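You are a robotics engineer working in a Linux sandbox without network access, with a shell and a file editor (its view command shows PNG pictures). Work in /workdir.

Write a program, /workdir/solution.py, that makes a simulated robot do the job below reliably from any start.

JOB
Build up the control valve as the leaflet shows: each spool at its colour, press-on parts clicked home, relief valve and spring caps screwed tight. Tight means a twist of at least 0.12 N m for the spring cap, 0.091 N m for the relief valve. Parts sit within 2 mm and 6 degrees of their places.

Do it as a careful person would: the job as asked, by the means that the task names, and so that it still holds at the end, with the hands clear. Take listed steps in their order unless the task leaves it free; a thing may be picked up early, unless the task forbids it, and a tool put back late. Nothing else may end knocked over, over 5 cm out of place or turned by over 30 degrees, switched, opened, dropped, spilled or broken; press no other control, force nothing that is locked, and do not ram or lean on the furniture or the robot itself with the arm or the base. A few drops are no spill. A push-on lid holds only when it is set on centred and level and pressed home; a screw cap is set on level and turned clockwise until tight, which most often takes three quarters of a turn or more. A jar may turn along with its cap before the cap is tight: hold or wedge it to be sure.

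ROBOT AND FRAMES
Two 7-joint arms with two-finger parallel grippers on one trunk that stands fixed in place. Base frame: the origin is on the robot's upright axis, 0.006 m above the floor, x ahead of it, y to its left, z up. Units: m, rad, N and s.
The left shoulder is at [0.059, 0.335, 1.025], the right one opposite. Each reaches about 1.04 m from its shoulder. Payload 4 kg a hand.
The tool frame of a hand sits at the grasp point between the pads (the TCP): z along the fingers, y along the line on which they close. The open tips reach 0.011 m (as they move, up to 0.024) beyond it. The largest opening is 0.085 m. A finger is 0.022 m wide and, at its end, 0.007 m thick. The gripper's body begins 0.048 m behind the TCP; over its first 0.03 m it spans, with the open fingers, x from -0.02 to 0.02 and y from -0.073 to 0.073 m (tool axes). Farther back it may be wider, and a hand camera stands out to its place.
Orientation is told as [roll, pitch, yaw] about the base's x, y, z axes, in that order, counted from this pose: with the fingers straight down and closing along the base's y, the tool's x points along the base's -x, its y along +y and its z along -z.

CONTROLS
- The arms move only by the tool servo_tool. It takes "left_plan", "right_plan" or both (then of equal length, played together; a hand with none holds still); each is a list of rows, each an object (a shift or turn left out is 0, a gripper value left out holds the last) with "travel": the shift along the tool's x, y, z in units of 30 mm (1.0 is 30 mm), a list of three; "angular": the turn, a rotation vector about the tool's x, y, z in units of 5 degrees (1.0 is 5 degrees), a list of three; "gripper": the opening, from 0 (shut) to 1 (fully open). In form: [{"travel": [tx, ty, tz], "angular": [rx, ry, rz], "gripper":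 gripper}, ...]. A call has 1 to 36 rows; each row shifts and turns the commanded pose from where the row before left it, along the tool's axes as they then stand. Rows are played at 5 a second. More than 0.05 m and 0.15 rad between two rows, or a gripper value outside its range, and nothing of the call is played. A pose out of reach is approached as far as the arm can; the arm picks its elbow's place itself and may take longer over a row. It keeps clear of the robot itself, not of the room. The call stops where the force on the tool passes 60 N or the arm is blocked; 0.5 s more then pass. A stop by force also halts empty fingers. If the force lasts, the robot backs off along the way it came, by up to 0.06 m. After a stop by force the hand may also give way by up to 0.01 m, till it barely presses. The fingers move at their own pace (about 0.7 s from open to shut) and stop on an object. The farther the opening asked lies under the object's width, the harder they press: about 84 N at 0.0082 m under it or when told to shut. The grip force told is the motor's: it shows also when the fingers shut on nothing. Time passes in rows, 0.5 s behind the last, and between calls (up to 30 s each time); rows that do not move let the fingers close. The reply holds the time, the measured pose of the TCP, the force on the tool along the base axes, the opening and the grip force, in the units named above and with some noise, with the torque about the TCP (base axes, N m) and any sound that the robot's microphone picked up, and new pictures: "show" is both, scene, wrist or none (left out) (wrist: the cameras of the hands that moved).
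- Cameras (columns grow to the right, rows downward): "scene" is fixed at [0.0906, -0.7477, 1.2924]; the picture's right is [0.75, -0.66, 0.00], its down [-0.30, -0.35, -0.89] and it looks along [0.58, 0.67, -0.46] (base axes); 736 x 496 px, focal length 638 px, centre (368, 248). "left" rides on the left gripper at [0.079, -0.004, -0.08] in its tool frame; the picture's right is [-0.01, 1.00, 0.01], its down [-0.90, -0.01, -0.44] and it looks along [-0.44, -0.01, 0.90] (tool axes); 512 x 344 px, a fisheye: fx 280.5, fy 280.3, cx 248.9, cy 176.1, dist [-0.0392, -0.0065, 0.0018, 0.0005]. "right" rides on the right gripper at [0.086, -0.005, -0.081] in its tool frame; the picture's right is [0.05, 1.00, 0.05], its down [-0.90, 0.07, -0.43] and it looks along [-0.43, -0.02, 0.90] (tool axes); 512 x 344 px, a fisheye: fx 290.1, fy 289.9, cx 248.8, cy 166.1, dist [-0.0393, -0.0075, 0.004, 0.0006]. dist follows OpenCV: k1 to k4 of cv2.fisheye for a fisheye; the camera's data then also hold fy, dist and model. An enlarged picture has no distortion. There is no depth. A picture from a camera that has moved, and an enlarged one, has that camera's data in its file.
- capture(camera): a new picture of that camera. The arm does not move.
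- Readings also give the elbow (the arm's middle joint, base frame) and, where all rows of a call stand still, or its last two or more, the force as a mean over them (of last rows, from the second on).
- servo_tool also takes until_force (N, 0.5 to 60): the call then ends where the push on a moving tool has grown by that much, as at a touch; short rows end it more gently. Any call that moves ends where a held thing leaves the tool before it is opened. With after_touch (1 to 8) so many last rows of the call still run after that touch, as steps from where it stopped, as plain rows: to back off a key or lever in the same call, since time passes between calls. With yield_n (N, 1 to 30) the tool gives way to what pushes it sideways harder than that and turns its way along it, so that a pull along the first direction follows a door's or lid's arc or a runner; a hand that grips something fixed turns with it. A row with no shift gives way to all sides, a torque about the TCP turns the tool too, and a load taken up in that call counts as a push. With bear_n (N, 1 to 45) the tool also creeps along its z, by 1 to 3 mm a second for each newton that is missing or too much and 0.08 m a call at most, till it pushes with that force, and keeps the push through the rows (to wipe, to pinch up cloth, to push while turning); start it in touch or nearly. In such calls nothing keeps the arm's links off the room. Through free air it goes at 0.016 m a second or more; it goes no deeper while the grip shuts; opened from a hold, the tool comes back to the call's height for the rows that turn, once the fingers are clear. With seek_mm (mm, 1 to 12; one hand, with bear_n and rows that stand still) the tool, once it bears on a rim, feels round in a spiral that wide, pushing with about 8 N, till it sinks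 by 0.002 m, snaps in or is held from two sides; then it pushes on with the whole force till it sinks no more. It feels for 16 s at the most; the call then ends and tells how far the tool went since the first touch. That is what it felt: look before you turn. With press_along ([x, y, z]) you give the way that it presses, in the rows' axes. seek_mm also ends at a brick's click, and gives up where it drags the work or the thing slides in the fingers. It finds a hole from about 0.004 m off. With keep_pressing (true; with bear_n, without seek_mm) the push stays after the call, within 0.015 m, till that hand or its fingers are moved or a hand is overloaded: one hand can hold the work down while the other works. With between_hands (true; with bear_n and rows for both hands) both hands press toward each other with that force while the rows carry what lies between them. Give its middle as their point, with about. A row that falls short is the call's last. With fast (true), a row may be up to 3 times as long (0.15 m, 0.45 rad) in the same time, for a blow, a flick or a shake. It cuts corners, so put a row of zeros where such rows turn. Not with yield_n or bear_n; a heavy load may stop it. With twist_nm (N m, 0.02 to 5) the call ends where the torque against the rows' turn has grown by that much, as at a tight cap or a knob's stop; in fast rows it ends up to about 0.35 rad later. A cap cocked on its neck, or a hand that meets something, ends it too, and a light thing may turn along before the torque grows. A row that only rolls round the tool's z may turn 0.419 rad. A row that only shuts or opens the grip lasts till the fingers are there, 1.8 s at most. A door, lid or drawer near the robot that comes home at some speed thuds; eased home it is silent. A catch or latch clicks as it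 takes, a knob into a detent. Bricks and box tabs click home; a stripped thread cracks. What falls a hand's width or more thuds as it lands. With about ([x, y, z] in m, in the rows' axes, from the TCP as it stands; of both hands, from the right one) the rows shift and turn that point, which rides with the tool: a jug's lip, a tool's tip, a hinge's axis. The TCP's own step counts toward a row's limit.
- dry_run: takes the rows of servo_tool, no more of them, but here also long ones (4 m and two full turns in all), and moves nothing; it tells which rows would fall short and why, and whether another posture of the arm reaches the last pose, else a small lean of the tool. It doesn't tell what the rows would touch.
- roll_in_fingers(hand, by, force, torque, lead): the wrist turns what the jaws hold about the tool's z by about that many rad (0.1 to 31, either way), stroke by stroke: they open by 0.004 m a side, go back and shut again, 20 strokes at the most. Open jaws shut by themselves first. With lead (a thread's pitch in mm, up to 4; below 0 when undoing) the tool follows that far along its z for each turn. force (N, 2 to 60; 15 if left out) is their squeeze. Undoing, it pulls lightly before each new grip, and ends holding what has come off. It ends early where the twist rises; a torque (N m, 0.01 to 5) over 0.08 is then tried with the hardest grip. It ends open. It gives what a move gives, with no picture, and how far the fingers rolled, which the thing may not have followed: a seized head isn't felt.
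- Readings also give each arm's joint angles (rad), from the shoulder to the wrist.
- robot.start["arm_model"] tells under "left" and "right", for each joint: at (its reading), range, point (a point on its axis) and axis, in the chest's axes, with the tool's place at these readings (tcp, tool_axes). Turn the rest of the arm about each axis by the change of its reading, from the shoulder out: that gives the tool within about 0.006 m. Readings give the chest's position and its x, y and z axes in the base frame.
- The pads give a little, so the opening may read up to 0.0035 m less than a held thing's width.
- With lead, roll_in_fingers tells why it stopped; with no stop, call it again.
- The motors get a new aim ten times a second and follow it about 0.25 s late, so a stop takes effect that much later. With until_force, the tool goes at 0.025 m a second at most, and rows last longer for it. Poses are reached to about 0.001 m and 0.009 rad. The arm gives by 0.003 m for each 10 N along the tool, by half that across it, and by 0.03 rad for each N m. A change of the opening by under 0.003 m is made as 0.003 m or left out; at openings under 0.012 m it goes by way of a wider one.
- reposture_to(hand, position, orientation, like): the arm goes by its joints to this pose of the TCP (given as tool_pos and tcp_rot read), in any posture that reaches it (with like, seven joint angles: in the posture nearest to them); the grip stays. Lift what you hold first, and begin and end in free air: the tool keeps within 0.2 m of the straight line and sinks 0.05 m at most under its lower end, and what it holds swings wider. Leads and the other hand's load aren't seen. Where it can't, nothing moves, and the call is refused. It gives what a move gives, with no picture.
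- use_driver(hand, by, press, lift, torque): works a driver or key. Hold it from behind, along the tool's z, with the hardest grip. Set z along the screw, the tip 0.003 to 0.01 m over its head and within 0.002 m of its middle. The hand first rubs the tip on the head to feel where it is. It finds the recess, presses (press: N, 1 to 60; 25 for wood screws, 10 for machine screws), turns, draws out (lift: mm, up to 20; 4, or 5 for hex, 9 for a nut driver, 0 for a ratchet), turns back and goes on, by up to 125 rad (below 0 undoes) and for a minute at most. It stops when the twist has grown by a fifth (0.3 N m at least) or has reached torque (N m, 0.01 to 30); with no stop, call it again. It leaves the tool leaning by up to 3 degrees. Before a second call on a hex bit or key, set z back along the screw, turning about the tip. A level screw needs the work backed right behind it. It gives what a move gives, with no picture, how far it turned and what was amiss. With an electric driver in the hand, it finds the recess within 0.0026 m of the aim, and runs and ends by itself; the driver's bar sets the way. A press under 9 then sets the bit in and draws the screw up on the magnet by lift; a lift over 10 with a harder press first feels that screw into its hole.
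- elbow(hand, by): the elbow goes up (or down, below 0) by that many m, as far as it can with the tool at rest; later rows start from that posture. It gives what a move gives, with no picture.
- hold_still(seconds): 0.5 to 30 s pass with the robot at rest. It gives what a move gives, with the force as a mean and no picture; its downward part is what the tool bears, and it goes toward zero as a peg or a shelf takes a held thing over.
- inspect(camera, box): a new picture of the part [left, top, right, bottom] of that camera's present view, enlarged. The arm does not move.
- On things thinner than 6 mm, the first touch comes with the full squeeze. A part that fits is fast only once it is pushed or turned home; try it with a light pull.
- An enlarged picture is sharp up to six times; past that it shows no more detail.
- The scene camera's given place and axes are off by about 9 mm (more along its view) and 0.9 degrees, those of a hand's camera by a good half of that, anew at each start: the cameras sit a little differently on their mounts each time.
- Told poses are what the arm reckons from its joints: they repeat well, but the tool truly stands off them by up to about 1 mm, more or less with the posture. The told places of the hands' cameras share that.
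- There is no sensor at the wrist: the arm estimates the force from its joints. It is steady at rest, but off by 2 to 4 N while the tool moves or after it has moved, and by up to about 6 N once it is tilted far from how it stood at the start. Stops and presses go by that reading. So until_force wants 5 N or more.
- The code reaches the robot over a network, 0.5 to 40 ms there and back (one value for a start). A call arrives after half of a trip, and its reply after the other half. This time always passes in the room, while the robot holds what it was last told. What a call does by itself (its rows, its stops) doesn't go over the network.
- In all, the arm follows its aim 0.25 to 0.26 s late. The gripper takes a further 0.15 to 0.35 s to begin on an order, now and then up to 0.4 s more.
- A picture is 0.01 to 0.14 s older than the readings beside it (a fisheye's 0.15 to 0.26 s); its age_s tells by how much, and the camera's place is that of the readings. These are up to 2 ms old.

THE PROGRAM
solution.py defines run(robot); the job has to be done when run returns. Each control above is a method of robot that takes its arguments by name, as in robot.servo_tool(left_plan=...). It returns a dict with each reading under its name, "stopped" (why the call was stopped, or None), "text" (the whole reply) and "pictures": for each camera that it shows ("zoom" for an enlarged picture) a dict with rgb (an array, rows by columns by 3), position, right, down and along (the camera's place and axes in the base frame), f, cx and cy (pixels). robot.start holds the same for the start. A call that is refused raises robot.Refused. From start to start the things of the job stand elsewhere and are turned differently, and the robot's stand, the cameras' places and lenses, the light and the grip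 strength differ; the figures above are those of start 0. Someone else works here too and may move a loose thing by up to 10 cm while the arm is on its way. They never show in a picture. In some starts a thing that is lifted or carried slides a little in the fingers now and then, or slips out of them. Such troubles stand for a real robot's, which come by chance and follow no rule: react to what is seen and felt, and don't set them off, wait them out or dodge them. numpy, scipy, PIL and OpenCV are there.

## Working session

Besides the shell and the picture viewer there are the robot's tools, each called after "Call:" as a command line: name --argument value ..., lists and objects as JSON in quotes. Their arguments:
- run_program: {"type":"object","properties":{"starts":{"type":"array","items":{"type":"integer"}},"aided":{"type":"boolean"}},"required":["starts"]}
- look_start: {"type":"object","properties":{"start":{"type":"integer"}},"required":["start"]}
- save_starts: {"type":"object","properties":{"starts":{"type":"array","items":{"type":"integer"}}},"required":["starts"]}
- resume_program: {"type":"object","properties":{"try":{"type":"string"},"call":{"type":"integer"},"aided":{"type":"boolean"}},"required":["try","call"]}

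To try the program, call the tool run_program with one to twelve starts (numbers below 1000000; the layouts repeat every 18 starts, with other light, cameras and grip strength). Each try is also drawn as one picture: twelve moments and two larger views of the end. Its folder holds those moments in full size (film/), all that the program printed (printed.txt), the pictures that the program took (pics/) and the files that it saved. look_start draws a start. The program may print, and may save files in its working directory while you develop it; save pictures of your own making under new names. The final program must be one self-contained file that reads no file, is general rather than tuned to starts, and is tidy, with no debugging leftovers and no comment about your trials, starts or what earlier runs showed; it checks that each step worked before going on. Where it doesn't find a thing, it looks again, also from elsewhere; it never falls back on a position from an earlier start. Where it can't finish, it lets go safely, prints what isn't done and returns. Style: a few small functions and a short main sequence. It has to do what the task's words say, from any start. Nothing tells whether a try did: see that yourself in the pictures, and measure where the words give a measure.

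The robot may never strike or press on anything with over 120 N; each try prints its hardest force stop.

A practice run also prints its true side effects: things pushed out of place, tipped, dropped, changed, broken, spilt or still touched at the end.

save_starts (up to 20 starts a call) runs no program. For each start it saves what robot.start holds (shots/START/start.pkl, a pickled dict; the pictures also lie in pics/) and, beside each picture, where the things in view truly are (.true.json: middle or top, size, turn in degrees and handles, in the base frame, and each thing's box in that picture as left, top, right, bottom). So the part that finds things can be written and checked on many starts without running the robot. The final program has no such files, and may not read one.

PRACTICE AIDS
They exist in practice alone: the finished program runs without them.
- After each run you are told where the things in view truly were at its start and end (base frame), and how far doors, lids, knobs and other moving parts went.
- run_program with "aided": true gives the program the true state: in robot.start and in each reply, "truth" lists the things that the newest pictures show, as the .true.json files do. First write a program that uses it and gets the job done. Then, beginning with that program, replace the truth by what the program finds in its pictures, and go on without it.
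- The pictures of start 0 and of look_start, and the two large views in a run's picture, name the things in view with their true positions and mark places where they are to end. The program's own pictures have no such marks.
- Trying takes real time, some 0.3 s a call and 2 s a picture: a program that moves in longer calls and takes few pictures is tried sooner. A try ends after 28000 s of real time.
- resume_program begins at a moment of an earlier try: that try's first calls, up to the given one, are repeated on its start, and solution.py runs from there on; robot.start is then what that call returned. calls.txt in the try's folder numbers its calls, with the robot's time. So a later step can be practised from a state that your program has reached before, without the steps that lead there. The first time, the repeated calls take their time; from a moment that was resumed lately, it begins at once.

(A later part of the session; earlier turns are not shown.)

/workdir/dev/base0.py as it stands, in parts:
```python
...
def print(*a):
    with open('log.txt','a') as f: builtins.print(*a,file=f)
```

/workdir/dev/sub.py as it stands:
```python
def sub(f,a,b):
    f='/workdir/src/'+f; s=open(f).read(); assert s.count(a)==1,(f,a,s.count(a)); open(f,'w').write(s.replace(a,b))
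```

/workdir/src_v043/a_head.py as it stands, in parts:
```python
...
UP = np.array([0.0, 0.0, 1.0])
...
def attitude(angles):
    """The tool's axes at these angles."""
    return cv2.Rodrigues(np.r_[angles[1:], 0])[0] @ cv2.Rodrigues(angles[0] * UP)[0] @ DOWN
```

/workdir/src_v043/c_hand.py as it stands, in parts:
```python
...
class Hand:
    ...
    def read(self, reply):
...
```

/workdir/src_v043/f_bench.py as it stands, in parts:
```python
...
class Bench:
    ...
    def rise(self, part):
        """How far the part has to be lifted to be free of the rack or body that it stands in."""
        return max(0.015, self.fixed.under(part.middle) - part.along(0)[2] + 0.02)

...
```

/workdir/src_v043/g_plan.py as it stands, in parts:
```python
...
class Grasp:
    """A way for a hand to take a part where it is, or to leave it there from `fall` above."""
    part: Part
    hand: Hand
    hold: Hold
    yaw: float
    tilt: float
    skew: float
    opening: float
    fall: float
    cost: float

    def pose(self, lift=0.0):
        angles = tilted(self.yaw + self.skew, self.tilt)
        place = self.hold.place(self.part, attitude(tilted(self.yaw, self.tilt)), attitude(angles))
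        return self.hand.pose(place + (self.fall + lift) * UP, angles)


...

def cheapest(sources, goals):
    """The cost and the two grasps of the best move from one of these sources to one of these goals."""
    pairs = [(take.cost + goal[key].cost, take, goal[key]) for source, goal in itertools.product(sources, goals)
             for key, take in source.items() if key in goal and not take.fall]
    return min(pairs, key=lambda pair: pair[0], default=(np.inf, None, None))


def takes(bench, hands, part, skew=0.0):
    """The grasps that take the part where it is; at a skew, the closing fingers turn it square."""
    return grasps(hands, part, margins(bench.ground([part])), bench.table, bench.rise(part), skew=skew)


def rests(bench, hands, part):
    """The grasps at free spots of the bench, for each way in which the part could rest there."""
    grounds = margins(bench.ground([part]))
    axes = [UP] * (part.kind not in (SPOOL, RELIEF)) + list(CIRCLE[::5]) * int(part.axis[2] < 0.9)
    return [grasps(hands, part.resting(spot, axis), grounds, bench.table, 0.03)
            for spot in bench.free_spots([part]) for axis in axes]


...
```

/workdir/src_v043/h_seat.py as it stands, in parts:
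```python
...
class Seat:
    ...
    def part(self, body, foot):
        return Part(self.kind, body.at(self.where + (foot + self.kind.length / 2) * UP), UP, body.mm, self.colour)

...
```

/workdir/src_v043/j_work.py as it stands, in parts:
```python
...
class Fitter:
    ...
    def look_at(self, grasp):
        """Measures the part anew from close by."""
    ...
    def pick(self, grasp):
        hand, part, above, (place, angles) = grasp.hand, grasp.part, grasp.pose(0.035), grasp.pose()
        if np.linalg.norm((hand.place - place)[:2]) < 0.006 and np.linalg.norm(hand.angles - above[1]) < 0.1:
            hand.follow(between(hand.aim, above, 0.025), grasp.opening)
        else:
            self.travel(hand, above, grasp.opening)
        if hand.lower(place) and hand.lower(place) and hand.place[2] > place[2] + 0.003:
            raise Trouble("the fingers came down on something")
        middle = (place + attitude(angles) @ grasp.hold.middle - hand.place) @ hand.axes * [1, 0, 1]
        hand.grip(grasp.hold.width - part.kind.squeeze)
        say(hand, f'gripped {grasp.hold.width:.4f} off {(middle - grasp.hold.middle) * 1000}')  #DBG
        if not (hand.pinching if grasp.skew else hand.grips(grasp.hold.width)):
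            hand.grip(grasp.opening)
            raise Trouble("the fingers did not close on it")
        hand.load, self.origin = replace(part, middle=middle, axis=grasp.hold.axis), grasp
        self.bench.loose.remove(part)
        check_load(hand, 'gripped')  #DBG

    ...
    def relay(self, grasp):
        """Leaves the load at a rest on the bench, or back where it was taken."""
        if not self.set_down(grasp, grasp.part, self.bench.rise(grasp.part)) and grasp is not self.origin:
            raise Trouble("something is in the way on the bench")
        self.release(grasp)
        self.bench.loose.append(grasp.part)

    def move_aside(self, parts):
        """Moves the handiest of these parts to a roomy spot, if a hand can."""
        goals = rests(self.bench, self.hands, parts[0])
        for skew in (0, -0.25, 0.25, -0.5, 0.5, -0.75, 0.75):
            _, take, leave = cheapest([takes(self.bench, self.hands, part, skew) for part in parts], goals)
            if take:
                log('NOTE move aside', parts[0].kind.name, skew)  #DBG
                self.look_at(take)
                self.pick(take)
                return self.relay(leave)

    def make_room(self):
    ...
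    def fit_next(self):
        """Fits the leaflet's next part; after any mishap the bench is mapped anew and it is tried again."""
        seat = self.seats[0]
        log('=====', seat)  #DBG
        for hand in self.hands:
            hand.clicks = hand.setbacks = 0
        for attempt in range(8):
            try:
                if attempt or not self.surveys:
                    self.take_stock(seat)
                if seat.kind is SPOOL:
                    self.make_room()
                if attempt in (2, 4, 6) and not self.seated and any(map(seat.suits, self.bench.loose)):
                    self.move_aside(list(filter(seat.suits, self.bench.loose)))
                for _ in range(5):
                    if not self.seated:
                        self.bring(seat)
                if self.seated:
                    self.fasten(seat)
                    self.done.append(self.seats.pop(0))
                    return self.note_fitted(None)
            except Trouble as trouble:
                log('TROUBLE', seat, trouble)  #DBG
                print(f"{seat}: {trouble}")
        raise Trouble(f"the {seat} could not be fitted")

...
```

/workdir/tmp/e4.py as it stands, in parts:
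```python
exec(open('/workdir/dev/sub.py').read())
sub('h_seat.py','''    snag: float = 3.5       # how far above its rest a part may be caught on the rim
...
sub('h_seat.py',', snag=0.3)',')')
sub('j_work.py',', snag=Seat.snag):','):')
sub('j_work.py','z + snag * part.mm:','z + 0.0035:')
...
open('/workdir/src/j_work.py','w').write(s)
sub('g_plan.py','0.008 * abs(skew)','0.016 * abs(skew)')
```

```bash
cd /workdir && cat src/a_head.py src/a_zdbg.py src/h_seat.py; cat dev/final.py dev/build.sh; cat tmp/x_drop.py
```

```text
"""Builds up the control valve in the leaflet's order.

The hand cameras map the bench and are calibrated on the valve body. Each part is then
looked at from close by, picked up, fitted by feel and checked.
Lengths of parts are told in mm for a kit of size 1; the kit's true size is measured.
"""
import contextlib
import functools
import itertools
from dataclasses import dataclass, replace

import cv2
import numpy as np
from scipy import ndimage
from scipy.optimize import least_squares
from scipy.spatial.transform import Rotation

UP = np.array([0.0, 0.0, 1.0])
DOWN = np.diag([-1.0, 1.0, -1.0])
TURN = 2 * np.pi
CELL = 0.002


class Trouble(Exception):
    """A step did not go as it should."""


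def heading(angle):
    return np.array([np.cos(angle), np.sin(angle), 0.0])


CIRCLE = np.array([heading(angle) for angle in np.arange(40) * TURN / 40])


def unit(v):
    return v / np.linalg.norm(v)


def wrap(angle):
    return (angle + np.pi) % TURN - np.pi


def tilted(yaw, tilt=0.0):
    """A hand's angles: its yaw and a level rotation vector, here one about the closing line."""
    return np.array([yaw, -tilt * np.sin(yaw), tilt * np.cos(yaw)])


def attitude(angles):
    """The tool's axes at these angles."""
    return cv2.Rodrigues(np.r_[angles[1:], 0])[0] @ cv2.Rodrigues(angles[0] * UP)[0] @ DOWN


#DBG<
import pickle, time, os, sys
np.set_printoptions(precision=4, suppress=True, linewidth=220)
DBG = {'n': 0, 't': 0, 'calls': 0, 'live': False}
def log(*a):
    if not DBG['live']: return print(*a)
    with open('log.txt', 'a') as f: print(f"#{DBG['calls']} {DBG['t']:.0f}s", *a, file=f)
def say(h, tag):
    r = h.reply
    extra = [l for l in r['text'].split('\n') if not l.startswith(('t:', 'left_', 'right_', 'chest', 'left joints', 'right joints'))]
    log(f"[{tag}] {h.side[0]} p={h.place} a={h.angles.round(3)} F={h.force} Tz={r[h.side+'_wrist_torque'][2]} w={h.width} gf={r[h.side+'_gripper_force']}", *[e[:330] for e in extra])
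class Spy:
    def __init__(s, robot):
        s._r = robot; s.start = robot.start; s.Refused = robot.Refused; DBG['live'] = True; DBG['robot'] = s
    def __getattr__(s, name):
        def call(**kw):
            DBG['calls'] += 1
            r = getattr(s._r, name)(**kw)
            DBG['t'] = r.get('t', DBG['t'])
            if name == 'inspect' and kw['camera'] != 'scene':
                p = dict(r['pictures']['zoom']); p['side'] = kw['camera']; p['truth'] = r.get('truth'); p['rgb'] = None; p.update(DBG.get('extra', {}))
                pickle.dump(p, open(f"c{DBG['calls']:04d}.pkl", 'wb'))
                cv2.imwrite(f"c{DBG['calls']:04d}.png", r['pictures']['zoom']['rgb'][..., ::-1])
            if r.get('truth'): DBG['truth'] = r['truth']
            return r
        return call
def scene_zoom(name, P, half=0.06):
    robot = DBG['robot']
    if 'scene' not in DBG:
        DBG['scene'] = (robot.start.get('pictures') or {}).get('scene') or robot.capture(camera='scene')['pictures']['scene']
    c = DBG['scene']; d = np.array(P) - c['position']; z = d @ c['along']
    u = c['cx'] + c['f'] * (d @ c['right']) / z; v = c['cy'] + c['f'] * (d @ c['down']) / z; h = c['f'] * half / z
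    u = np.clip(u, h * 1.48, 736 - h * 1.48); v = np.clip(v, h, 496 - h)
    r = robot.inspect(camera='scene', box=[max(0, int(u - h * 1.48)), max(0, int(v - h)), min(736, int(u + h * 1.48)), min(496, int(v + h))])
    cv2.imwrite(f"s{DBG['calls']:04d}_{name}.png", r['pictures']['zoom']['rgb'][..., ::-1])
def truth_near(P, name=''):
    T = [t for t in DBG.get('truth', []) if name in t['name']]
    if not T: return None
    t = min(T, key=lambda t: np.linalg.norm(np.array(t['centre']) - P))
    return (t['name'], t['centre'], t['foot_top_z'], t['tilt'], t['yaw'])
def dump_bench(f):
    B = f.bench; b = B.body
    log('BENCH', [sum(p.kind is k for p in B.loose) for k in KINDS], [(p.kind.name, p.axis.round(1)) for p in B.loose if p.axis[2] < 0.9])
    pickle.dump(dict(body=(b.origin, b.yaw, b.mm), top=B.top, blocks=B.blocks, scenery=B.scenery.heights, loose=[(p.kind.name, p.middle, p.axis, p.colour) for p in B.loose],
        cal={h.side: (h.body.origin, h.body.yaw, h.body.mm, h.mount) for h in f.hands}, left=len(f.seats), seated=f.seated), open(f'bench{f.surveys - 1}.pkl', 'wb'))
def check_load(hand, tag):
    p = hand.held(); DBG['note'] = (tag, p.kind.name, p.middle, p.axis, p.mm)
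    v = hand.picture(p.middle, 0.02 + p.kind.length * p.mm / 2)
    q, sc = fit_edges([v], p, Ground(0))
    log(tag, 'in hand', (q.middle - p.middle) @ hand.axes * 1000, round(sc, 2), 'w', hand.width, truth_near(p.middle), p.middle)
def verify(f):
    b = f.bench.body; T = {}
    for w in (*BORES, RELIEF_PORT, *PORTS):
        scene_zoom('v', b.at(w + 20 * UP), 0.025)
        T.update({(t['name'], *t['centre']): t for t in DBG.get('truth', [])})
        if not T: break
    scene_zoom('end', b.origin, 0.1)
    out = []
    for seat in leaflet(f.colours) if T else ():
        p = seat.part(b, seat.home); name = {'seal': 'spool seal', 'spring': 'centring', 'spool': seat.colour}.get(seat.kind.name, seat.kind.name)
        c = [(np.array(t['centre']) - p.middle) * 1000 for t in T.values() if name in t['name']]
        e = min(c, key=np.linalg.norm, default=np.full(3, 999)); out.append(f'{e[2]:.1f}' + ('' if np.hypot(*e[:2]) < 2 else '!'))
    log('VERIFY', *out)
#DBG>
# ---------------------------------------------------------------- the leaflet

@dataclass
class Seat:
    """A part's place on the body: the heights of its foot where it is let go and is home, and of the top there then."""
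    kind: Kind
    where: np.ndarray
    rest: float
    home: float
    top: float
    clicks: bool = False
    twist: float = 0.0
    colour: str = ""
    leeway: float = 0.0035  # a part that stops farther above its rest has met a rim
    turned: float = 0.0     # how far its part has been screwed in

    def __str__(self):
        return f"{self.colour} {self.kind.name}".strip()

    def suits(self, part):
        return (part.kind, part.colour) == (self.kind, self.colour)

    def part(self, body, foot):
        return Part(self.kind, body.at(self.where + (foot + self.kind.length / 2) * UP), UP, body.mm, self.colour)

    def stack(self, bench):
        """The parts already fitted at the same place."""
        return [part for part in bench.fitted if np.linalg.norm((part.middle - bench.body.at(self.where))[:2]) < 0.01]

    def rise(self, bench):
        """How far above its rest the part has to come in from."""
        return bench.ground().under(bench.body.at(self.where)) - bench.body.at(self.rest * UP)[2] + 0.013


def leaflet(colours):
    """The seats in the leaflet's order; `colours` are those of the bores' marks."""
    bores, colours = BORES[::-1], colours[::-1]
    return [*(Seat(PLUG, port, -7, -8.2, 14.8, clicks=True) for port in PORTS[::-1]),
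            Seat(RELIEF, RELIEF_PORT, -28.3, -33.6, 30.4, twist=0.091),
            Seat(TAMPER, RELIEF_PORT, 15.3, 14.1, 34.1, clicks=True),
            *(Seat(SEAL, bore, 7, 0, 10, clicks=True, leeway=0) for bore in bores),
            *(Seat(SPOOL, bore, -81.8, -81.8, 50.2, colour=colour) for bore, colour in zip(bores, colours)),
            *(Seat(SPRING, bore, 16, 16, 50.2) for bore in bores),
            *(Seat(RETAINER, bore, 43.2, 42, 54.1, clicks=True) for bore in bores),
            *(Seat(CAP, bore, 5.7, 0.3, 61.7, twist=0.12) for bore in bores[[1, 0, 2]])]


import glob,re,py_compile
s=''.join(open(f).read() for f in sorted(glob.glob('/workdir/src/*.py')))
s=re.sub(r'#DBG<\n.*?#DBG>\n','',s,flags=re.S)
s=''.join(l for l in s.splitlines(True) if not l.rstrip().endswith('#DBG'))
assert 'DBG' not in s and not re.search(r'(?<![.\w])(log|say)\(',s)
open('/workdir/solution.py','w').write(s.rstrip()+'\n'); py_compile.compile('/workdir/solution.py',doraise=True)
print(len(s.splitlines()),'lines; long:',[(i+1,len(l)) for i,l in enumerate(s.splitlines()) if len(l)>120])
#!/bin/bash
# build.sh [extra file] : debug build
cd /workdir; cat src/*.py $1 > solution.py; python3 -m py_compile solution.py


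PLAIN = []
_bring = Fitter.bring
def bring(self, seat):
    pos = np.array(DBG['robot'].start['pictures']['scene']['position'])
    if 'drops' not in DBG:
        rng = DBG['rng'] = np.random.default_rng(int(abs(pos * [1, 7, 31]).sum() * 1e4))
        DBG['drops'] = [] if any(np.allclose(pos, p, atol=1e-5) for p in PLAIN) else [KINDS[i] for i in [0, *rng.permutation(6)[:1] + 1]]
    if seat.kind not in DBG['drops']:
        return _bring(self, seat)
    DBG['drops'].remove(seat.kind); rng = DBG['rng']; bench = self.bench
    take, _ = next_move(bench, self.hands, list(filter(seat.suits, bench.loose)), seat)
    self.look_at(take); take, _ = next_move(bench, self.hands, [take.part], seat); self.pick(take)
    hand = take.hand; spots = list(bench.free_spots([])); spot = spots[(2 if hand.side == 'right' else 3) + 2 * (seat.kind in (SPOOL, RELIEF))]
    angles = tilted(hand.easy_yaw(spot) + rng.choice([-1, 1]) * rng.uniform(0.9, 1.7), 0.95); axes = attitude(angles)
    low = min((np.vstack([hand_points(round(hand.width, 3))] + hand.load.solids()) @ axes.T)[:, 2])
    self.travel(hand, hand.pose(spot - axes @ hand.load.middle * [1, 1, 0] + (0.008 - low) * UP, angles))
    self.release(take); hand.go(hand.aim[0] + 0.08 * UP)
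    raise Trouble("TEST let go")
Fitter.bring = bring
```

```bash
cd /workdir && cat runs/043_start131/printed.txt; cat runs/043_start125/printed.txt; cat runs/043_start132/printed.txt; ls runs/043_start131 runs/043_start131/film
```

```text
spring: the fingers did not close on it
retainer: it slipped out of the fingers
retainer: no hand can take it there
retainer: no hand can take it there
retainer: no hand can take it there
retainer: no hand can take it there
retainer: no hand can take it there
retainer: no hand can take it there
retainer: no hand can take it there
retainer: no hand can take it there
Stopped: the retainer could not be fitted. Not done: retainer, spring cap, spring cap, spring cap.
port plug: it does not go in
spring: it is no longer where it was
spring: it slipped out of the fingers
spring: it does not show on the bench
spring: it does not show on the bench
spring: it does not show on the bench
spring: it does not show on the bench
spring: it does not show on the bench
spring: it does not show on the bench
spring: it does not show on the bench
Stopped: the spring could not be fitted. Not done: spring, retainer, retainer, retainer, spring cap, spring cap, spring cap.
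spring: it does not show on the bench
The valve is built up.
runs/043_start131:
calls.txt
film
film.png
pics
printed.txt
solution.py

runs/043_start131/film:
00_0s.png
01_51s.png
02_90s.png
03_147s.png
04_224s.png
05_312s.png
06_444s.png
07_617s.png
08_851s.png
09_1001s.png
10_1173s.png
11_1304s.png
```

```bash
cd /workdir && cat dev/mont.py; python3 - <<'E'
import cv2,glob,numpy as np
ims=[]
for s in range(124,136):
    f=glob.glob(f'runs/043_start{s}/film/11_*.png')[0]
    im=cv2.imread(f); print(s,im.shape)
    ims.append(im)
E
cat tmp/t61.py; cat tmp/t62.py
```

```text
import sys,cv2,numpy as np
def mont(files,out,cols=2,w=736,h=496):
    ims=[]
    for f in files:
        im=cv2.imread(f) if isinstance(f,str) else f
        k=min(w/im.shape[1],h/im.shape[0]); im=cv2.resize(im,None,fx=k,fy=k,interpolation=cv2.INTER_AREA if k<1 else cv2.INTER_CUBIC)[:h,:w]
        c=np.zeros((h,w,3),np.uint8); c[:im.shape[0],:im.shape[1]]=im
        if isinstance(f,str): cv2.putText(c,'/'.join(f.split('/')[-2:])[:-4],(4,14),0,0.45,(0,255,255),1)
        ims.append(c)
    while len(ims)%cols: ims.append(np.zeros((h,w,3),np.uint8))
    cv2.imwrite(out,np.vstack([np.hstack(ims[i:i+cols]) for i in range(0,len(ims),cols)]))
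if __name__=='__main__':
    cols=int(sys.argv[1]); w=1472//cols if cols>1 else 736
    mont(sys.argv[2:],'/workdir/tmp/m.png',cols,w,int(w*496/736))
124 (400, 640, 3)
125 (400, 640, 3)
126 (400, 640, 3)
127 (400, 640, 3)
128 (400, 640, 3)
129 (400, 640, 3)
130 (400, 640, 3)
131 (400, 640, 3)
132 (400, 640, 3)
133 (400, 640, 3)
134 (400, 640, 3)
135 (400, 640, 3)
exec(open('/workdir/dev/lib.py').read())
import multiprocessing,collections
cv2.setNumThreads(1)
def can(B,H,p):
    G=margins(B.ground([p]))
    return any(not t.fall for sk in (0,-.25,.25,-.5,.5,-.75,.75) for t in grasps(H,p,G,B.table,0.015,skew=sk).values())
def cases(st):
    rng=np.random.default_rng(st)
    B,S=run_bench(f'/workdir/runs/042_start{st}',0); L=matches(S,B.loose)
    for stage,kind in ((2,RELIEF),(3,TAMPER),(4,SEAL),(10,SPRING),(13,RETAINER),(17,CAP),(7,SPOOL)):
        B.fitted=[s.part(B.body,s.home) for s in S[:stage]]; B.loose=[p for p in L[stage+1:] if p]; g=B.ground(); k=0
        def hit(p): return g.under(np.vstack([p.ring(h,kind.radius_at(h)-1) for h in np.linspace(0.5,kind.length-.5,12)])).max()>B.table+0.002
        while k<8:
            spot=np.r_[B.body.origin[:2]+rng.normal(0,[0.13,0.2]),B.table]; a=rng.uniform(0,TURN)
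            p=Part(kind,spot,UP,B.mm).resting(spot,heading(a)); i,j=np.int64(cells(spot))
            if not(0<=i<525 and 0<=j<750) or not B.top[i,j] or hit(p): continue
            for _ in range(75):
                q=replace(p,middle=p.middle+0.002*heading(a+np.pi/2))
                if hit(q): break
                p=q
            else: continue
            k+=1; B.loose=[x for x in L[stage+1:] if x]+[p]
            yield B,S[stage],p
def one(st):
    H=fake_hands(); out=[]
    for B,seat,p in cases(st):
        r='ok'
        if not can(B,H,p):
            im=height_pic(B); i,j=np.int64(cells(p.middle)); im=np.pad(im,((50,50),(50,50),(0,0)))[524-i:624-i,749-j:849-j]; im=cv2.resize(im,None,fx=1.6,fy=1.6)
            cv2.putText(im,p.kind.name+f' {p.middle[0]:.2f}',(2,12),0,0.4,(255,255,255))
            B.loose=[p]; r='neighbour' if can(B,H,p) else 'none'
        out.append((p.kind.name,r,im if r=='none' else None))
    return out
if __name__=='__main__':
    with multiprocessing.Pool(2) as P: R=sum(P.map(one,[112,113,114,116,118,122]),[])
    print(sorted(collections.Counter(r[:2] for r in R).items()))
    mont([r[2] for r in R if r[2] is not None][:40],'tmp/m.png',8,160,160)
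exec(open('/workdir/dev/lib.py').read())
import multiprocessing,collections
cv2.setNumThreads(1)
def can(B,H,p):
    G=margins(B.ground([p]))
    return any(t.fall<0.006 for sk in (0,-.25,.25,-.5,.5,-.75,.75) for t in grasps(H,p,G,B.table,0.015,skew=sk).values())
def cases(st):
    rng=np.random.default_rng(st)
    B,S=run_bench(f'/workdir/runs/042_start{st}',0); L=matches(S,B.loose)
    for stage,kind in ((2,RELIEF),(3,TAMPER),(4,SEAL),(10,SPRING),(13,RETAINER),(17,CAP),(7,SPOOL)):
        B.fitted=[s.part(B.body,s.home) for s in S[:stage]]; B.loose=[p for p in L[stage+1:] if p]; g=B.ground(); k=0
        def hit(p): return g.under(np.vstack([p.ring(h,kind.radius_at(h)-1) for h in np.linspace(0.5,kind.length-.5,12)])).max()>B.table+0.002
        while k<8:
            spot=np.r_[B.body.origin[:2]+rng.normal(0,[0.13,0.2]),B.table]; a=rng.uniform(0,TURN)
            p=Part(kind,spot,UP,B.mm).resting(spot,heading(a)); i,j=np.int64(cells(spot))
            if not(0<=i<525 and 0<=j<750) or not B.top[i,j] or hit(p): continue
            for _ in range(75):
                q=replace(p,middle=p.middle+0.002*heading(a+np.pi/2))
                if hit(q): break
                p=q
            else: continue
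            k+=1; B.loose=[x for x in L[stage+1:] if x]+[p]
            yield B,S[stage],p
def one(st):
    H=fake_hands(); out=[]
    for B,seat,p in cases(st):
        r='ok'
        if not can(B,H,p):
            im=height_pic(B); i,j=np.int64(cells(p.middle)); im=np.pad(im,((50,50),(50,50),(0,0)))[524-i:624-i,749-j:849-j]; im=cv2.resize(im,None,fx=1.6,fy=1.6)
            cv2.putText(im,p.kind.name+f' {p.middle[0]:.2f}',(2,12),0,0.4,(255,255,255))
            B.loose=[p]; r='neighbour' if can(B,H,p) else 'none'
        out.append((p.kind.name,r,im if r=='none' else None))
    return out
if __name__=='__main__':
    with multiprocessing.Pool(2) as P: R=sum(P.map(one,[112,113,114,116,118,122]),[])
    print(sorted(collections.Counter(r[:2] for r in R).items()))
    mont([r[2] for r in R if r[2] is not None][:40],'tmp/m.png',8,160,160)
```

View /workdir/runs/043_start131/film.png

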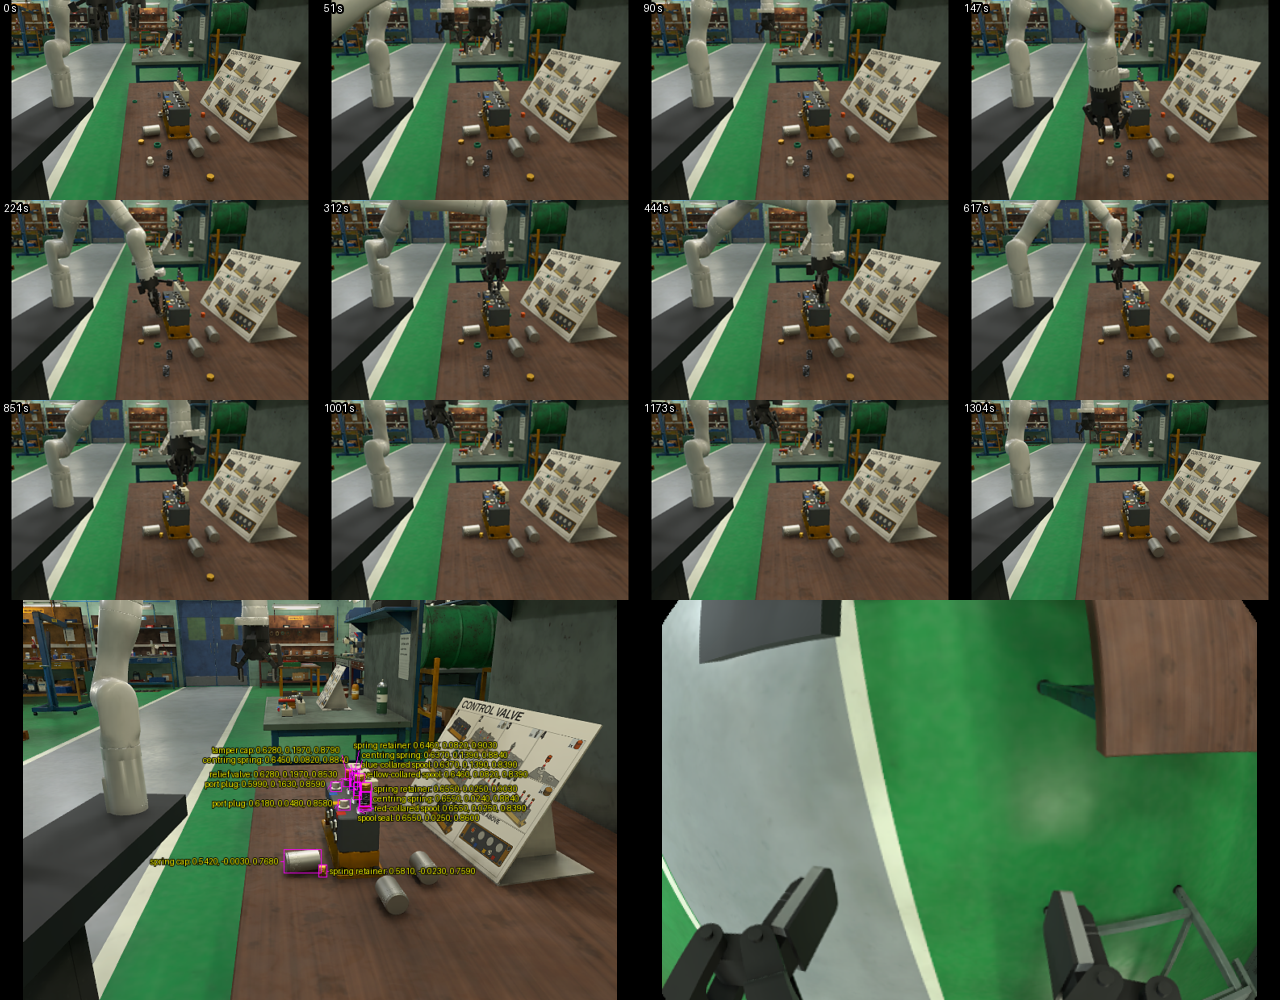

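```bash
cd /workdir && python3 - <<'E'
exec(open('/workdir/dev/sub.py').read())
sub('g_plan.py','''def cheapest(sources, goals):
    """The cost and the two grasps of the best move from one of these sources to one of these goals."""
    pairs = [(take.cost + goal[key].cost, take, goal[key]) for source, goal in itertools.product(sources, goals)
             for key, take in source.items() if key in goal and not take.fall]''','''def cheapest(sources, goals, fall=0.0):
    """The cost and the two grasps of the best move from one of these sources to one of these goals."""
    pairs = [(take.cost + goal[key].cost, take, goal[key]) for source, goal in itertools.product(sources, goals)
             for key, take in source.items() if key in goal and take.fall <= fall]''')
sub('g_plan.py','''    """A way for a hand to take a part where it is, or to leave it there from `fall` above."""''','''    """A way for a hand to take or leave a part; it stays `fall` too high for its fingers to clear the bench."""''')
sub('j_work.py','''        middle = (place + attitude(angles) @ grasp.hold.middle - hand.place) @ hand.axes * [1, 0, 1]''','''        middle = (place - grasp.fall * UP + attitude(angles) @ grasp.hold.middle - hand.place) @ hand.axes * [1, 0, 1]''')
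sub('j_work.py','''        """Moves the handiest of these parts to a roomy spot, if a hand can."""
        goals = rests(self.bench, self.hands, parts[0])
        for skew in (0, -0.25, 0.25, -0.5, 0.5, -0.75, 0.75):
            _, take, leave = cheapest([takes(self.bench, self.hands, part, skew) for part in parts], goals)
            if take:
                log('NOTE move aside', parts[0].kind.name, skew)  #DBG
                self.look_at(take)
                self.pick(take)
                return self.relay(leave)
''','''        """Moves the handiest of these parts to a roomy spot; tells whether a hand could."""
        goals = rests(self.bench, self.hands, parts[0])
        for fall, skew in itertools.product((0, 0.004), (0, -0.25, 0.25, -0.5, 0.5, -0.75, 0.75)):
            _, take, leave = cheapest([takes(self.bench, self.hands, part, skew) for part in parts], goals, fall)
            if take:
                log('NOTE move aside', parts[0].kind.name, skew, f'fall {take.fall * 1000:.1f} tilt {take.tilt:.2f} w {take.hold.width:.4f}')  #DBG
                self.look_at(take)
                self.pick(take)
                self.relay(leave)
                return True
        return False

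    def set_free(self, parts):
        """Moves one of these parts to a roomy spot, or else the nearest of the neighbours that hem them in."""
        def gap(other):
            return min(np.linalg.norm(other.middle - part.middle) for part in parts)

        if parts and not self.move_aside(parts):
            for other in sorted(self.bench.loose, key=gap):
                if 0 < gap(other) < 0.09 and self.bench.rise(other) < 0.04 and self.move_aside([other]):
                    break
''')
sub('j_work.py','''                if attempt in (2, 4, 6) and not self.seated and any(map(seat.suits, self.bench.loose)):
                    self.move_aside(list(filter(seat.suits, self.bench.loose)))''','''                if attempt in (2, 4, 6) and not self.seated:
                    self.set_free(list(filter(seat.suits, self.bench.loose)))''')
E
cat dev/lib.py; cat src/c_hand.py
```

```text
import glob,pickle,sys,os,json,time
sys.path.insert(0,'/workdir/dev')
from mont import mont
exec(compile(''.join(open(f).read() for f in sorted(glob.glob('/workdir/src/*.py'))),'sol','exec'))
np.set_printoptions(precision=4, suppress=True, linewidth=200)
def load(f): return pickle.load(open(f,'rb'))
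def told_mount(start,side):
    S=load(f'/workdir/shots/{start}/start.pkl'); c=S['pictures'][side]; A=Rotation.from_euler('xyz',S[side+'_tcp_rot']).as_matrix()@DOWN
    return (np.array(c['position'])-S[side+'_tool_pos'])@A, np.array([c[w] for w in ('right','down','along')])@A
def lv(f,m=None,width=0.085,side=None):
    p=load(f)
    if p['rgb'] is None: p['rgb']=cv2.imread(f[:-3]+'png')[...,::-1].copy()
    side=p.get('side',side)
    if 'place' not in p:
        cp,ca=told_mount(int(f.split('_start')[1].split('/')[0]),side)
        p['axes']=np.array([p[w] for w in ('right','down','along')]).T@ca; p['place']=np.array(p['position'])-p['axes']@cp; p['width']=width
    if m is None: m=p.get('mount',np.zeros(6))
    if isinstance(m,dict): m=m[side]
    v=View(p,m,[p['place']+corners(b)@p['axes'].T for b in finger_boxes(max(p['width']-0.002,0))]); v.side=side; v.truth=p.get('truth'); v.file=f; v.tcp=p['place']; v.axes=p['axes']; v.width=p['width']
    return v
KIND={'port plug':PLUG,'relief valve':RELIEF,'tamper cap':TAMPER,'spool seal':SEAL,'centring spring':SPRING,'spring retainer':RETAINER,'spring cap':CAP}
def kind_of(n): return SPOOL if 'collared' in n else KIND.get(n)
def overlay(v,part,size=380,text='',pad=1.25):
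    pts=part.outline(v.place)[0]; px=v.pixels(pts); c=(px.max(0)+px.min(0))/2; r=max((px.max(0)-px.min(0)).max()/2*pad,8); k=size/2/r
    M=np.array([[k,0,size/2-k*c[0]],[0,k,size/2-k*c[1]]])
    im=cv2.warpAffine(v.rgb[...,::-1].copy(),M,(size,size),flags=cv2.INTER_CUBIC)
    m=cv2.warpAffine(np.uint8(v.free),M,(size,size),borderValue=1); im[cv2.morphologyEx(m,cv2.MORPH_GRADIENT,np.ones((2,2),np.uint8))>0]=(0,255,0)
    for p,s in zip(px,v.shows(pts)):
        q=M@[*p,1]; cv2.circle(im,(int(q[0]*16),int(q[1]*16)),16,(255,0,255) if s else (0,255,255),-1,cv2.LINE_AA,4)
    for i,t in enumerate(text.split('\n')): cv2.putText(im,t,(3,13+14*i),0,0.42,(255,255,0),1)
    return im
def old_survey(st):
    if st in (0,4):
        d=f'/workdir/runs/011_start{st}/'; cal=load(d+'cal.pkl'); M={s:cal[s][3] for s in cal}
        return [lv(f,M) for f in sorted(glob.glob(d+'c0*.pkl'))[:8]]
    d=glob.glob(f'/workdir/runs/00[67]_start{st}/')[0]
    return [lv(d+f'v{i}.pkl',side='right' if load(d+f'v{i}.pkl')['position'][1]<0 else 'left') for i in range(8)]
def survey_data(d):
    cal=load(d+'/cal.pkl'); M={s:cal[s][3] for s in cal}
    views=[lv(f'{d}/c{n:04d}.pkl',M) for s in cal for n in cal[s][4]]
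    body=Body(*[(cal['left'][i]+cal['right'][i])/2 for i in range(3)])
    T={}
    for f in glob.glob(d+'/c0*.pkl'):
        for t in load(f)['truth'] or []:
            if kind_of(t['name']): T[tuple(t['centre'])]=t
    parts=[]
    for t in T.values():
        p=Part(kind_of(t['name']),np.array(t['centre']),UP if t['tilt']<30 else -UP if t['tilt']>150 else heading(np.radians(t['yaw'])),body.mm); p.name=t['name']
        if all(np.linalg.norm(p.middle-q.middle)>0.005 for q in parts): parts.append(p)
    return views,body,parts
def surveys(): return [d[:-8] for d in sorted(glob.glob('/workdir/runs/02[1-2]_start*/cal.pkl'))+['/workdir/runs/020_start6/cal.pkl']]
class FakeRobot:
    def __init__(s,st=0): s.start=load(f'/workdir/shots/{st}/start.pkl')
    def capture(s,camera): return s.start
def fake_hands():
    H=[Hand(FakeRobot(),s) for s in ('right','left')]
    for h in H: h.aim=h.pose(*h.parking)
    return H
def load_bench(d):
    D=load(d+'/bench.pkl'); B=Bench(Body(*D['body'])); B.top=D['top']; B.blocks=D['blocks']; B.fixed=Ground(B.table,B.blocks); B.scenery=Ground(D['scenery'])
    B.loose=[Part([k for k in KINDS if k.name==n][0],m,a,B.mm,c) for n,m,a,c in D['loose']]; return B
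def run_data(d,k=0):
    """survey k of a full run"""
    D=load(f'{d}/bench{k}.pkl'); fs=[f for f in sorted(glob.glob(d+'/c0*.pkl')) if (load(f).get('note') or [0])[0]=='survey' and load(f)['note'][1]==k]
    body=Body(*D['body']); T={}
    for f in fs:
        for t in load(f)['truth'] or []:
            if kind_of(t['name']): T[tuple(t['centre'])]=t
    parts=[]
    for t in T.values():
        p=Part(kind_of(t['name']),np.array(t['centre']),UP if t['tilt']<30 else -UP if t['tilt']>150 else heading(np.radians(t['yaw'])),body.mm); p.name=t['name']
        if all(np.linalg.norm(p.middle-q.middle)>0.005 for q in parts): parts.append(p)
    return [lv(f) for f in fs],body,parts,D
def noted(tag,pat='*'):
    for f in sorted(glob.glob(f'/workdir/runs/{pat}/c0*.pkl')):
        if int(f.split('/')[-2][:3])<24: continue
        n=load(f).get('note')
        if n and n[0]==tag: yield f,n
def K(n): return [k for k in KINDS if k.name==n][0]
def run_bench(d,k=0):
    D=load(f'{d}/bench{k}.pkl'); B=Bench(Body(*D['body'])); B.top=D['top']; B.blocks=D['blocks']; B.fixed=Ground(B.table,B.blocks); B.scenery=Ground(D['scenery'])
    B.loose=[Part(K(n),m,a,B.mm,c) for n,m,a,c in D['loose']]; S=leaflet(['red','yellow','blue']); n=len(S)-D['left']
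    B.fitted=[s.part(B.body,s.home) for s in S[:n]]; return B,S[n:]
def height_pic(B):
    im=cv2.applyColorMap(np.uint8(255*np.sqrt((B.ground().heights-B.table).clip(0,0.27)/0.27)),cv2.COLORMAP_JET); im[~B.top]//=2; return im[::-1,::-1]
# ---------------------------------------------------------------- arms

UPPER_ARM, FOREARM, WRIST_TO_TCP = 0.4208, 0.3143, 0.3096
REACH = 0.731
ELBOW_UP = [-0.73, 0.15, 0, 1.6, 0, 1.4, 2.27]
OPEN = 0.085
PAD = 0.011     # half a finger's width
GIVE = 0.0006   # how far the aim runs ahead of the tool for each newton that it presses
SPREAD = 0.25   # how far the tool would slide outward meanwhile, as a share of that
WRIST_BOXES = np.array([[(-20, 20), (-30, 30), (-99, -48)], [(-37, 37), (-22, 22), (-360, -99)],
                        [(-22, 22), (-38, 38), (-360, -99)], [(-51, -33), (-17, 17), (-118, -81)],
                        [(62, 106), (-19, 21), (-112, -67)], [(35, 66), (-13, 13), (-128, -95)],
                        [(35, 76), (-44, 44), (-168, -137)]]) / 1000


def tip_length(width):
    """How far the fingertips stand beyond the TCP at this opening."""
    return np.sqrt(0.0572 ** 2 - (width / 2 - 0.0052) ** 2) - 0.0329


def finger_boxes(width):
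    """Both fingers as boxes: x, y and z ranges in the tool's axes."""
    pad, tip = 500 * width, 1000 * tip_length(width)
    one = np.array([[(-11, 11), (pad, pad + 7.5), (tip - 38, tip)],
                    [(-8, 8), (pad + 7, pad + 14), (tip - 45, tip - 7)],
                    [(-20, 20), (pad + 1, pad + 14), (-48, tip - 38)],
                    [(-14, 14), (pad + 14, pad + 33), (-60, tip - 33)],
                    [(-14, 14), (pad + 30, 52 + pad / 2), (-60, -30)],
                    [(-14, 14), (30, 66 + pad / 6), (-85, -52)]]) / 1000
    return np.vstack([one, one * [[1], [-1], [1]]])


def corners(box):
    return np.array(list(itertools.product(*box)))


@functools.cache
def hand_points(width):
    """Points on those faces of the hand that can face the bench."""
    clouds = []
    for box in np.vstack([finger_boxes(width), WRIST_BOXES]):
        cloud = corners([np.linspace(a, b, int(abs(b - a) / 0.013) + 2) for a, b in box])
        clouds.append(cloud[np.isin(cloud[:, 0], box[0]) | (cloud[:, 2] == box[2, 1])])
    return np.vstack(clouds)


def between(start, end, step=0.04, turn=0.14):
    """Poses at even steps after the first pose, up to the second."""
    shift, swing = end[0] - start[0], end[1] - start[1]
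    count = int(max(np.linalg.norm(shift) / step, (abs(swing[0]) + np.hypot(*swing[1:])) / turn)) + 1
    return [(start[0] + shift * i / count, start[1] + swing * i / count) for i in range(1, count + 1)]


class Hand:
    """One arm. A pose is a place of the TCP and the angles that `attitude` takes."""

    def __init__(self, robot, side):
        self.robot, self.side = robot, side
        self.sign = 1 if side == "left" else -1
        self.shoulder = np.array([0.06, 0.33 * self.sign, robot.start["chest position"][2]])
        self.parking = self.shoulder + [0.3, 0.27 * self.sign, 0.03], tilted(1.6 * self.sign)
        self.mount = np.zeros(6)
        self.body = None    # the valve body, as this arm reckons it
        self.load = None    # the part in the fingers, in the tool's axes
        self.clicks = 0     # how often in this step it has heard a part snap home, less how often one pop loose
        self.setbacks = 0   # how often in this step it has been stopped on its way
        self.asked_width = OPEN
        self.read(robot.start)
        self.aim = self.place, self.angles
        self.fisheye = robot.capture(camera=side)["pictures"][side]
        self.camera_place = (self.fisheye["position"] - self.place) @ self.axes
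        self.camera_axes = np.array([self.fisheye[way] for way in ("right", "down", "along")]) @ self.axes

    def call(self, control, **arguments):
        try:
            reply = control(**arguments)
        except self.robot.Refused as refusal:
            raise Trouble(f"the robot refused: {refusal}") from refusal
        heard = str(reply.get("heard"))
        self.clicks += heard.count("snap") - heard.count("pop")
        if reply.get('heard'): log('[HEARD] heard:', heard, self.side, list(arguments))  #DBG
        return reply

    def read(self, reply):
        self.reply = reply  #DBG
        self.stopped = bool(reply["stopped"])
        self.place = np.array(reply[self.side + "_tool_pos"])
        turned = Rotation.from_euler("xyz", reply[self.side + "_tcp_rot"])
        self.axes = turned.as_matrix() @ DOWN
        self.force = np.array(reply[self.side + "_force"])
        self.twist = reply[self.side + "_wrist_torque"][2]
        self.width = reply[self.side + "_gripper_width"]
        self.pinching = reply[self.side + "_gripper_force"] > 0.5 or self.width > self.asked_width + 0.002
        self.elbow = np.array(reply[self.side + "_elbow"])
        swing = np.cross(self.axes[:, 2], UP) / np.sinc(np.arccos(min(-self.axes[2, 2], 1)) / np.pi)
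        yaw = (Rotation.from_rotvec(-swing) * turned).as_rotvec()[2]
        spin = -self.sign * reply[self.side + "_joint angles"][6]
        self.angles = np.array([self.unwound(self.place, yaw, spin), *swing[:2]])

    def easy_yaw(self, place):
        """The yaw at which the last joint stands in the middle of its range."""
        out = place - self.shoulder
        return np.arctan2(out[1], out[0]) + np.pi

    def unwound(self, place, yaw, spin):
        """The yaw, counted so that moving between two yaws never crosses the last joint's stop."""
        near = self.easy_yaw(place) + spin
        return near + wrap(yaw - near)

    def posture(self, place, axes):
        """The arm's stretch, the wrist's least bend at any elbow place, and its bend and spin with the elbow up."""
        out = place - WRIST_TO_TCP * axes[:, 2] - self.shoulder
        stretch = np.linalg.norm(out)
        droop = np.arccos(np.clip((stretch ** 2 + FOREARM ** 2 - UPPER_ARM ** 2) / (2 * stretch * FOREARM), -1, 1))
        rise = np.arcsin(out[2] / stretch) - droop
        forearm = (np.cos(rise) * unit(out * [1, 1, 0]) + np.sin(rise) * UP) @ axes
        least = np.arccos(out @ axes[:, 2] / stretch) - droop
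        return stretch, least, np.arccos(forearm[2]), np.arctan2(forearm[1], forearm[0])

    def strain(self, place, axes):
        """How awkward a pose is; infinite if it is out of reach, or the wrist could flip or come near the trunk."""
        stretch, least, bend, spin = self.posture(place, axes)
        ahead = place[0] - WRIST_TO_TCP * axes[0, 2]
        if not (ahead > 0.23 and 0.27 < stretch < REACH and least > 0.15 and bend < 1.95 and abs(spin) < 2.7):
            return np.inf
        return 0.7 * (stretch / REACH) ** 16 + 0.03 / least ** 2 + 0.4 * (spin / 2.7) ** 4

    def within_reach(self, place, angles):
        """The pose, drawn level toward the shoulder and righted as far as the arm and its wrist ask."""
        axes = attitude(angles)
        out = place - WRIST_TO_TCP * axes[:, 2] - self.shoulder
        level = out * [1, 1, 0]
        drawn = place - unit(level) * max(np.linalg.norm(level) - np.sqrt(REACH ** 2 - out[2] ** 2) + 1e-4, 0)
        _, least, bend, _ = self.posture(drawn, axes)
        if least > 0.12 and bend < 1.98 or np.hypot(*angles[1:]) < 0.1:
            return drawn, angles
        return self.within_reach(place, angles * [1, 0.98, 0.98])

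    def line(self, start, end, *steps):
        return [self.within_reach(*pose) for pose in between(start, end, *steps)]

    def pose(self, place, angles):
        spin = self.posture(place, attitude(angles))[3]
        return self.within_reach(place, np.array([self.unwound(place, angles[0], spin), *angles[1:]]))

    def held(self):
        """The load in the base's axes."""
        return replace(self.load, middle=self.place + self.axes @ self.load.middle, axis=self.axes @ self.load.axis)

    def unfold(self):
        """Goes to the parking place from high above the bench; by the joints if it can, to get the elbow up."""
        place, angles = self.parking
        try:
            self.read(self.robot.reposture_to(hand=self.side, position=list(place), orientation=[0, 0, angles[0]],
                                              like=ELBOW_UP))
            self.aim = self.place, self.angles
        except self.robot.Refused:
            log('NOTE unfold refused')  #DBG
            self.go(place, angles)

    def raise_elbow(self):
        """Brings the elbow back up if it has wandered to one side."""
        wrist = self.place - WRIST_TO_TCP * self.axes[:, 2]
        log(f'elbow {(self.elbow - self.shoulder) @ unit(np.cross(wrist - self.shoulder, UP)):.3f}', self.side, self.reply[self.side + "_joint angles"])  #DBG
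        if abs((self.elbow - self.shoulder) @ unit(np.cross(wrist - self.shoulder, UP))) > 0.12:
            self.read(self.call(self.robot.elbow, hand=self.side, by=0.3))
            say(self, f'RAISED {(self.elbow - self.shoulder) @ unit(np.cross(wrist - self.shoulder, UP)):.3f} {(self.place - self.aim[0]) * 1000} {self.reply[self.side + "_joint angles"]}')  #DBG

    def rows(self, poses):
        """Rows that lead from the arm's aim through these poses."""
        rows = []
        for (place, angles), (goal, goal_angles) in itertools.pairwise([self.aim, *poses]):
            axes = attitude(angles)
            turn = Rotation.from_matrix(axes.T @ attitude(goal_angles)).as_rotvec(degrees=True)
            rows.append({"travel": list((goal - place) @ axes / 0.03), "angular": list(turn.round(6) / 5)})
        return rows

    def play(self, rows, **options):
        """Plays the rows up to any stop, and makes sure that the load is still there."""
        for first in range(0, len(rows), 36):
            self.read(self.call(self.robot.servo_tool, **{self.side + "_plan": rows[first:first + 36]}, **options))
            if self.stopped:
                self.aim = self.place, self.angles
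                break
        if self.load and not self.pinching:
            say(self, 'SLIP')  #DBG
            load, self.load = self.load, None
            self.grip(max(self.width - 0.003, 0.002))
            self.aim = self.place, self.angles
            self.load = load if self.pinching and self.width > 0.003 else None
            raise Trouble("it came loose in the fingers" if self.load else "it slipped out of the fingers")

    def follow(self, poses, width=None, settle=True):
        """Moves through free air. Rows count from the arm's aim, which is kept track of here."""
        place, angles = poses[-1]
        for _ in range(3):
            rows = self.rows(poses + poses[-1:] * (3 * settle))
            if width is not None:
                rows.insert(len(poses), {"gripper": min(width / OPEN, 1.0)})
            self.play(rows)
            miss = np.linalg.norm(self.place - place) + 0.1 * np.linalg.norm(self.angles - angles)
            trust = 0.2 if miss < 0.0032 else 1.0
            self.aim = place + trust * (self.place - place), angles + trust * (self.angles - angles)
            if self.stopped or miss > 0.0032: say(self, f'follow miss {miss*1000:.1f}')  #DBG
            if self.stopped or miss > 0.04 or np.linalg.norm(self.force) > 15:
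                break
            if miss < (0.0032 if settle else 0.01):
                return
            poses = between(self.aim, (place, angles))
        if self.stopped or miss > 0.005:
            self.setbacks += 1
            raise Trouble(f"the {self.side} arm was stopped on its way")

    def go(self, place, angles=None, **options):
        self.follow(between(self.aim, self.pose(place, self.aim[1] if angles is None else angles)), **options)

    def lower(self, place):
        """Goes down to that place or until it touches; tells whether it touched."""
        angles = self.aim[1]
        self.play(self.rows(between(self.aim, (place, angles), 0.005)), until_force=7)
        self.aim = np.r_[place[:2], self.place[2]] if self.stopped else place, angles
        say(self, f'lower {place[2]:.4f}')  #DBG
        return self.stopped

    def press(self, force):
        """Pushes straight down. The aim leans toward the shoulder, since the arm spreads as it gives."""
        angles, along = self.aim[1], unit(SPREAD * unit((self.shoulder - self.place) * [1, 1, 0]) - UP)
        self.play([{}] * 8, bear_n=force, press_along=list(along @ attitude(angles)))
        if not self.stopped:
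            self.aim = self.place + along * GIVE * max(self.force[2], 0), angles
        say(self, f'press {force}')  #DBG

    def seek(self, force):
        """Feels round for a way down."""
        self.play([{}] * 8, bear_n=force, press_along=list(-UP @ attitude(self.aim[1])), seek_mm=4)
        self.aim = self.place - UP * GIVE * max(self.force[2], 0), self.angles
        say(self, f'seek {force}')  #DBG

    def turn(self, poses, **options):
        """Rolls the upright hand through poses that lie on one upright line."""
        rows = self.rows([(poses[0][0], tilted(self.aim[1][0])), *poses])
        self.aim = poses[-1]
        self.play(rows, **options)
        if options: say(self, 'turn')  #DBG

    def grip(self, width):
        self.asked_width = width
        self.play([{"gripper": float(np.clip(width / OPEN, 0, 1))}])

    def grips(self, width):
        """Whether the fingers press on something of this width."""
        return self.pinching and width - 0.007 < self.width < width + 0.0032

    def picture(self, point, radius):
        """An enlarged picture of what lies within `radius` of the point."""
        lens = self.fisheye
        seen = self.camera_axes @ ((point - self.place) @ self.axes - self.camera_place) - self.mount[:3]
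        ends = (seen[:2] + [[-radius, 0], [radius, 0]]) / max(seen[2], 0.03)
        matrix = np.array([[lens["f"], 0, lens["cx"]], [0, lens["fy"], lens["cy"]], [0, 0, 1]])
        (left, v0), (right, v1) = cv2.fisheye.distortPoints(ends[None], matrix, np.array(lens["dist"], float))[0]
        height, width = lens["rgb"].shape[:2]
        row = np.clip((v0 + v1) / 2, 8, height - 8)
        box = [np.clip(left, 0, width - 20), row - 8, np.clip(right, 20, width), row + 8]
        DBG['extra'] = dict(side=self.side, mount=self.mount, place=self.place, axes=self.axes, width=self.width, point=point, note=DBG.pop('note', None))  #DBG
        reply = self.call(self.robot.inspect, camera=self.side, box=[int(round(edge)) for edge in box])
        fingers = [self.place + corners(box) @ self.axes.T for box in finger_boxes(max(self.width - 0.002, 0))]
        return View(reply["pictures"]["zoom"], self.mount, fingers)
```

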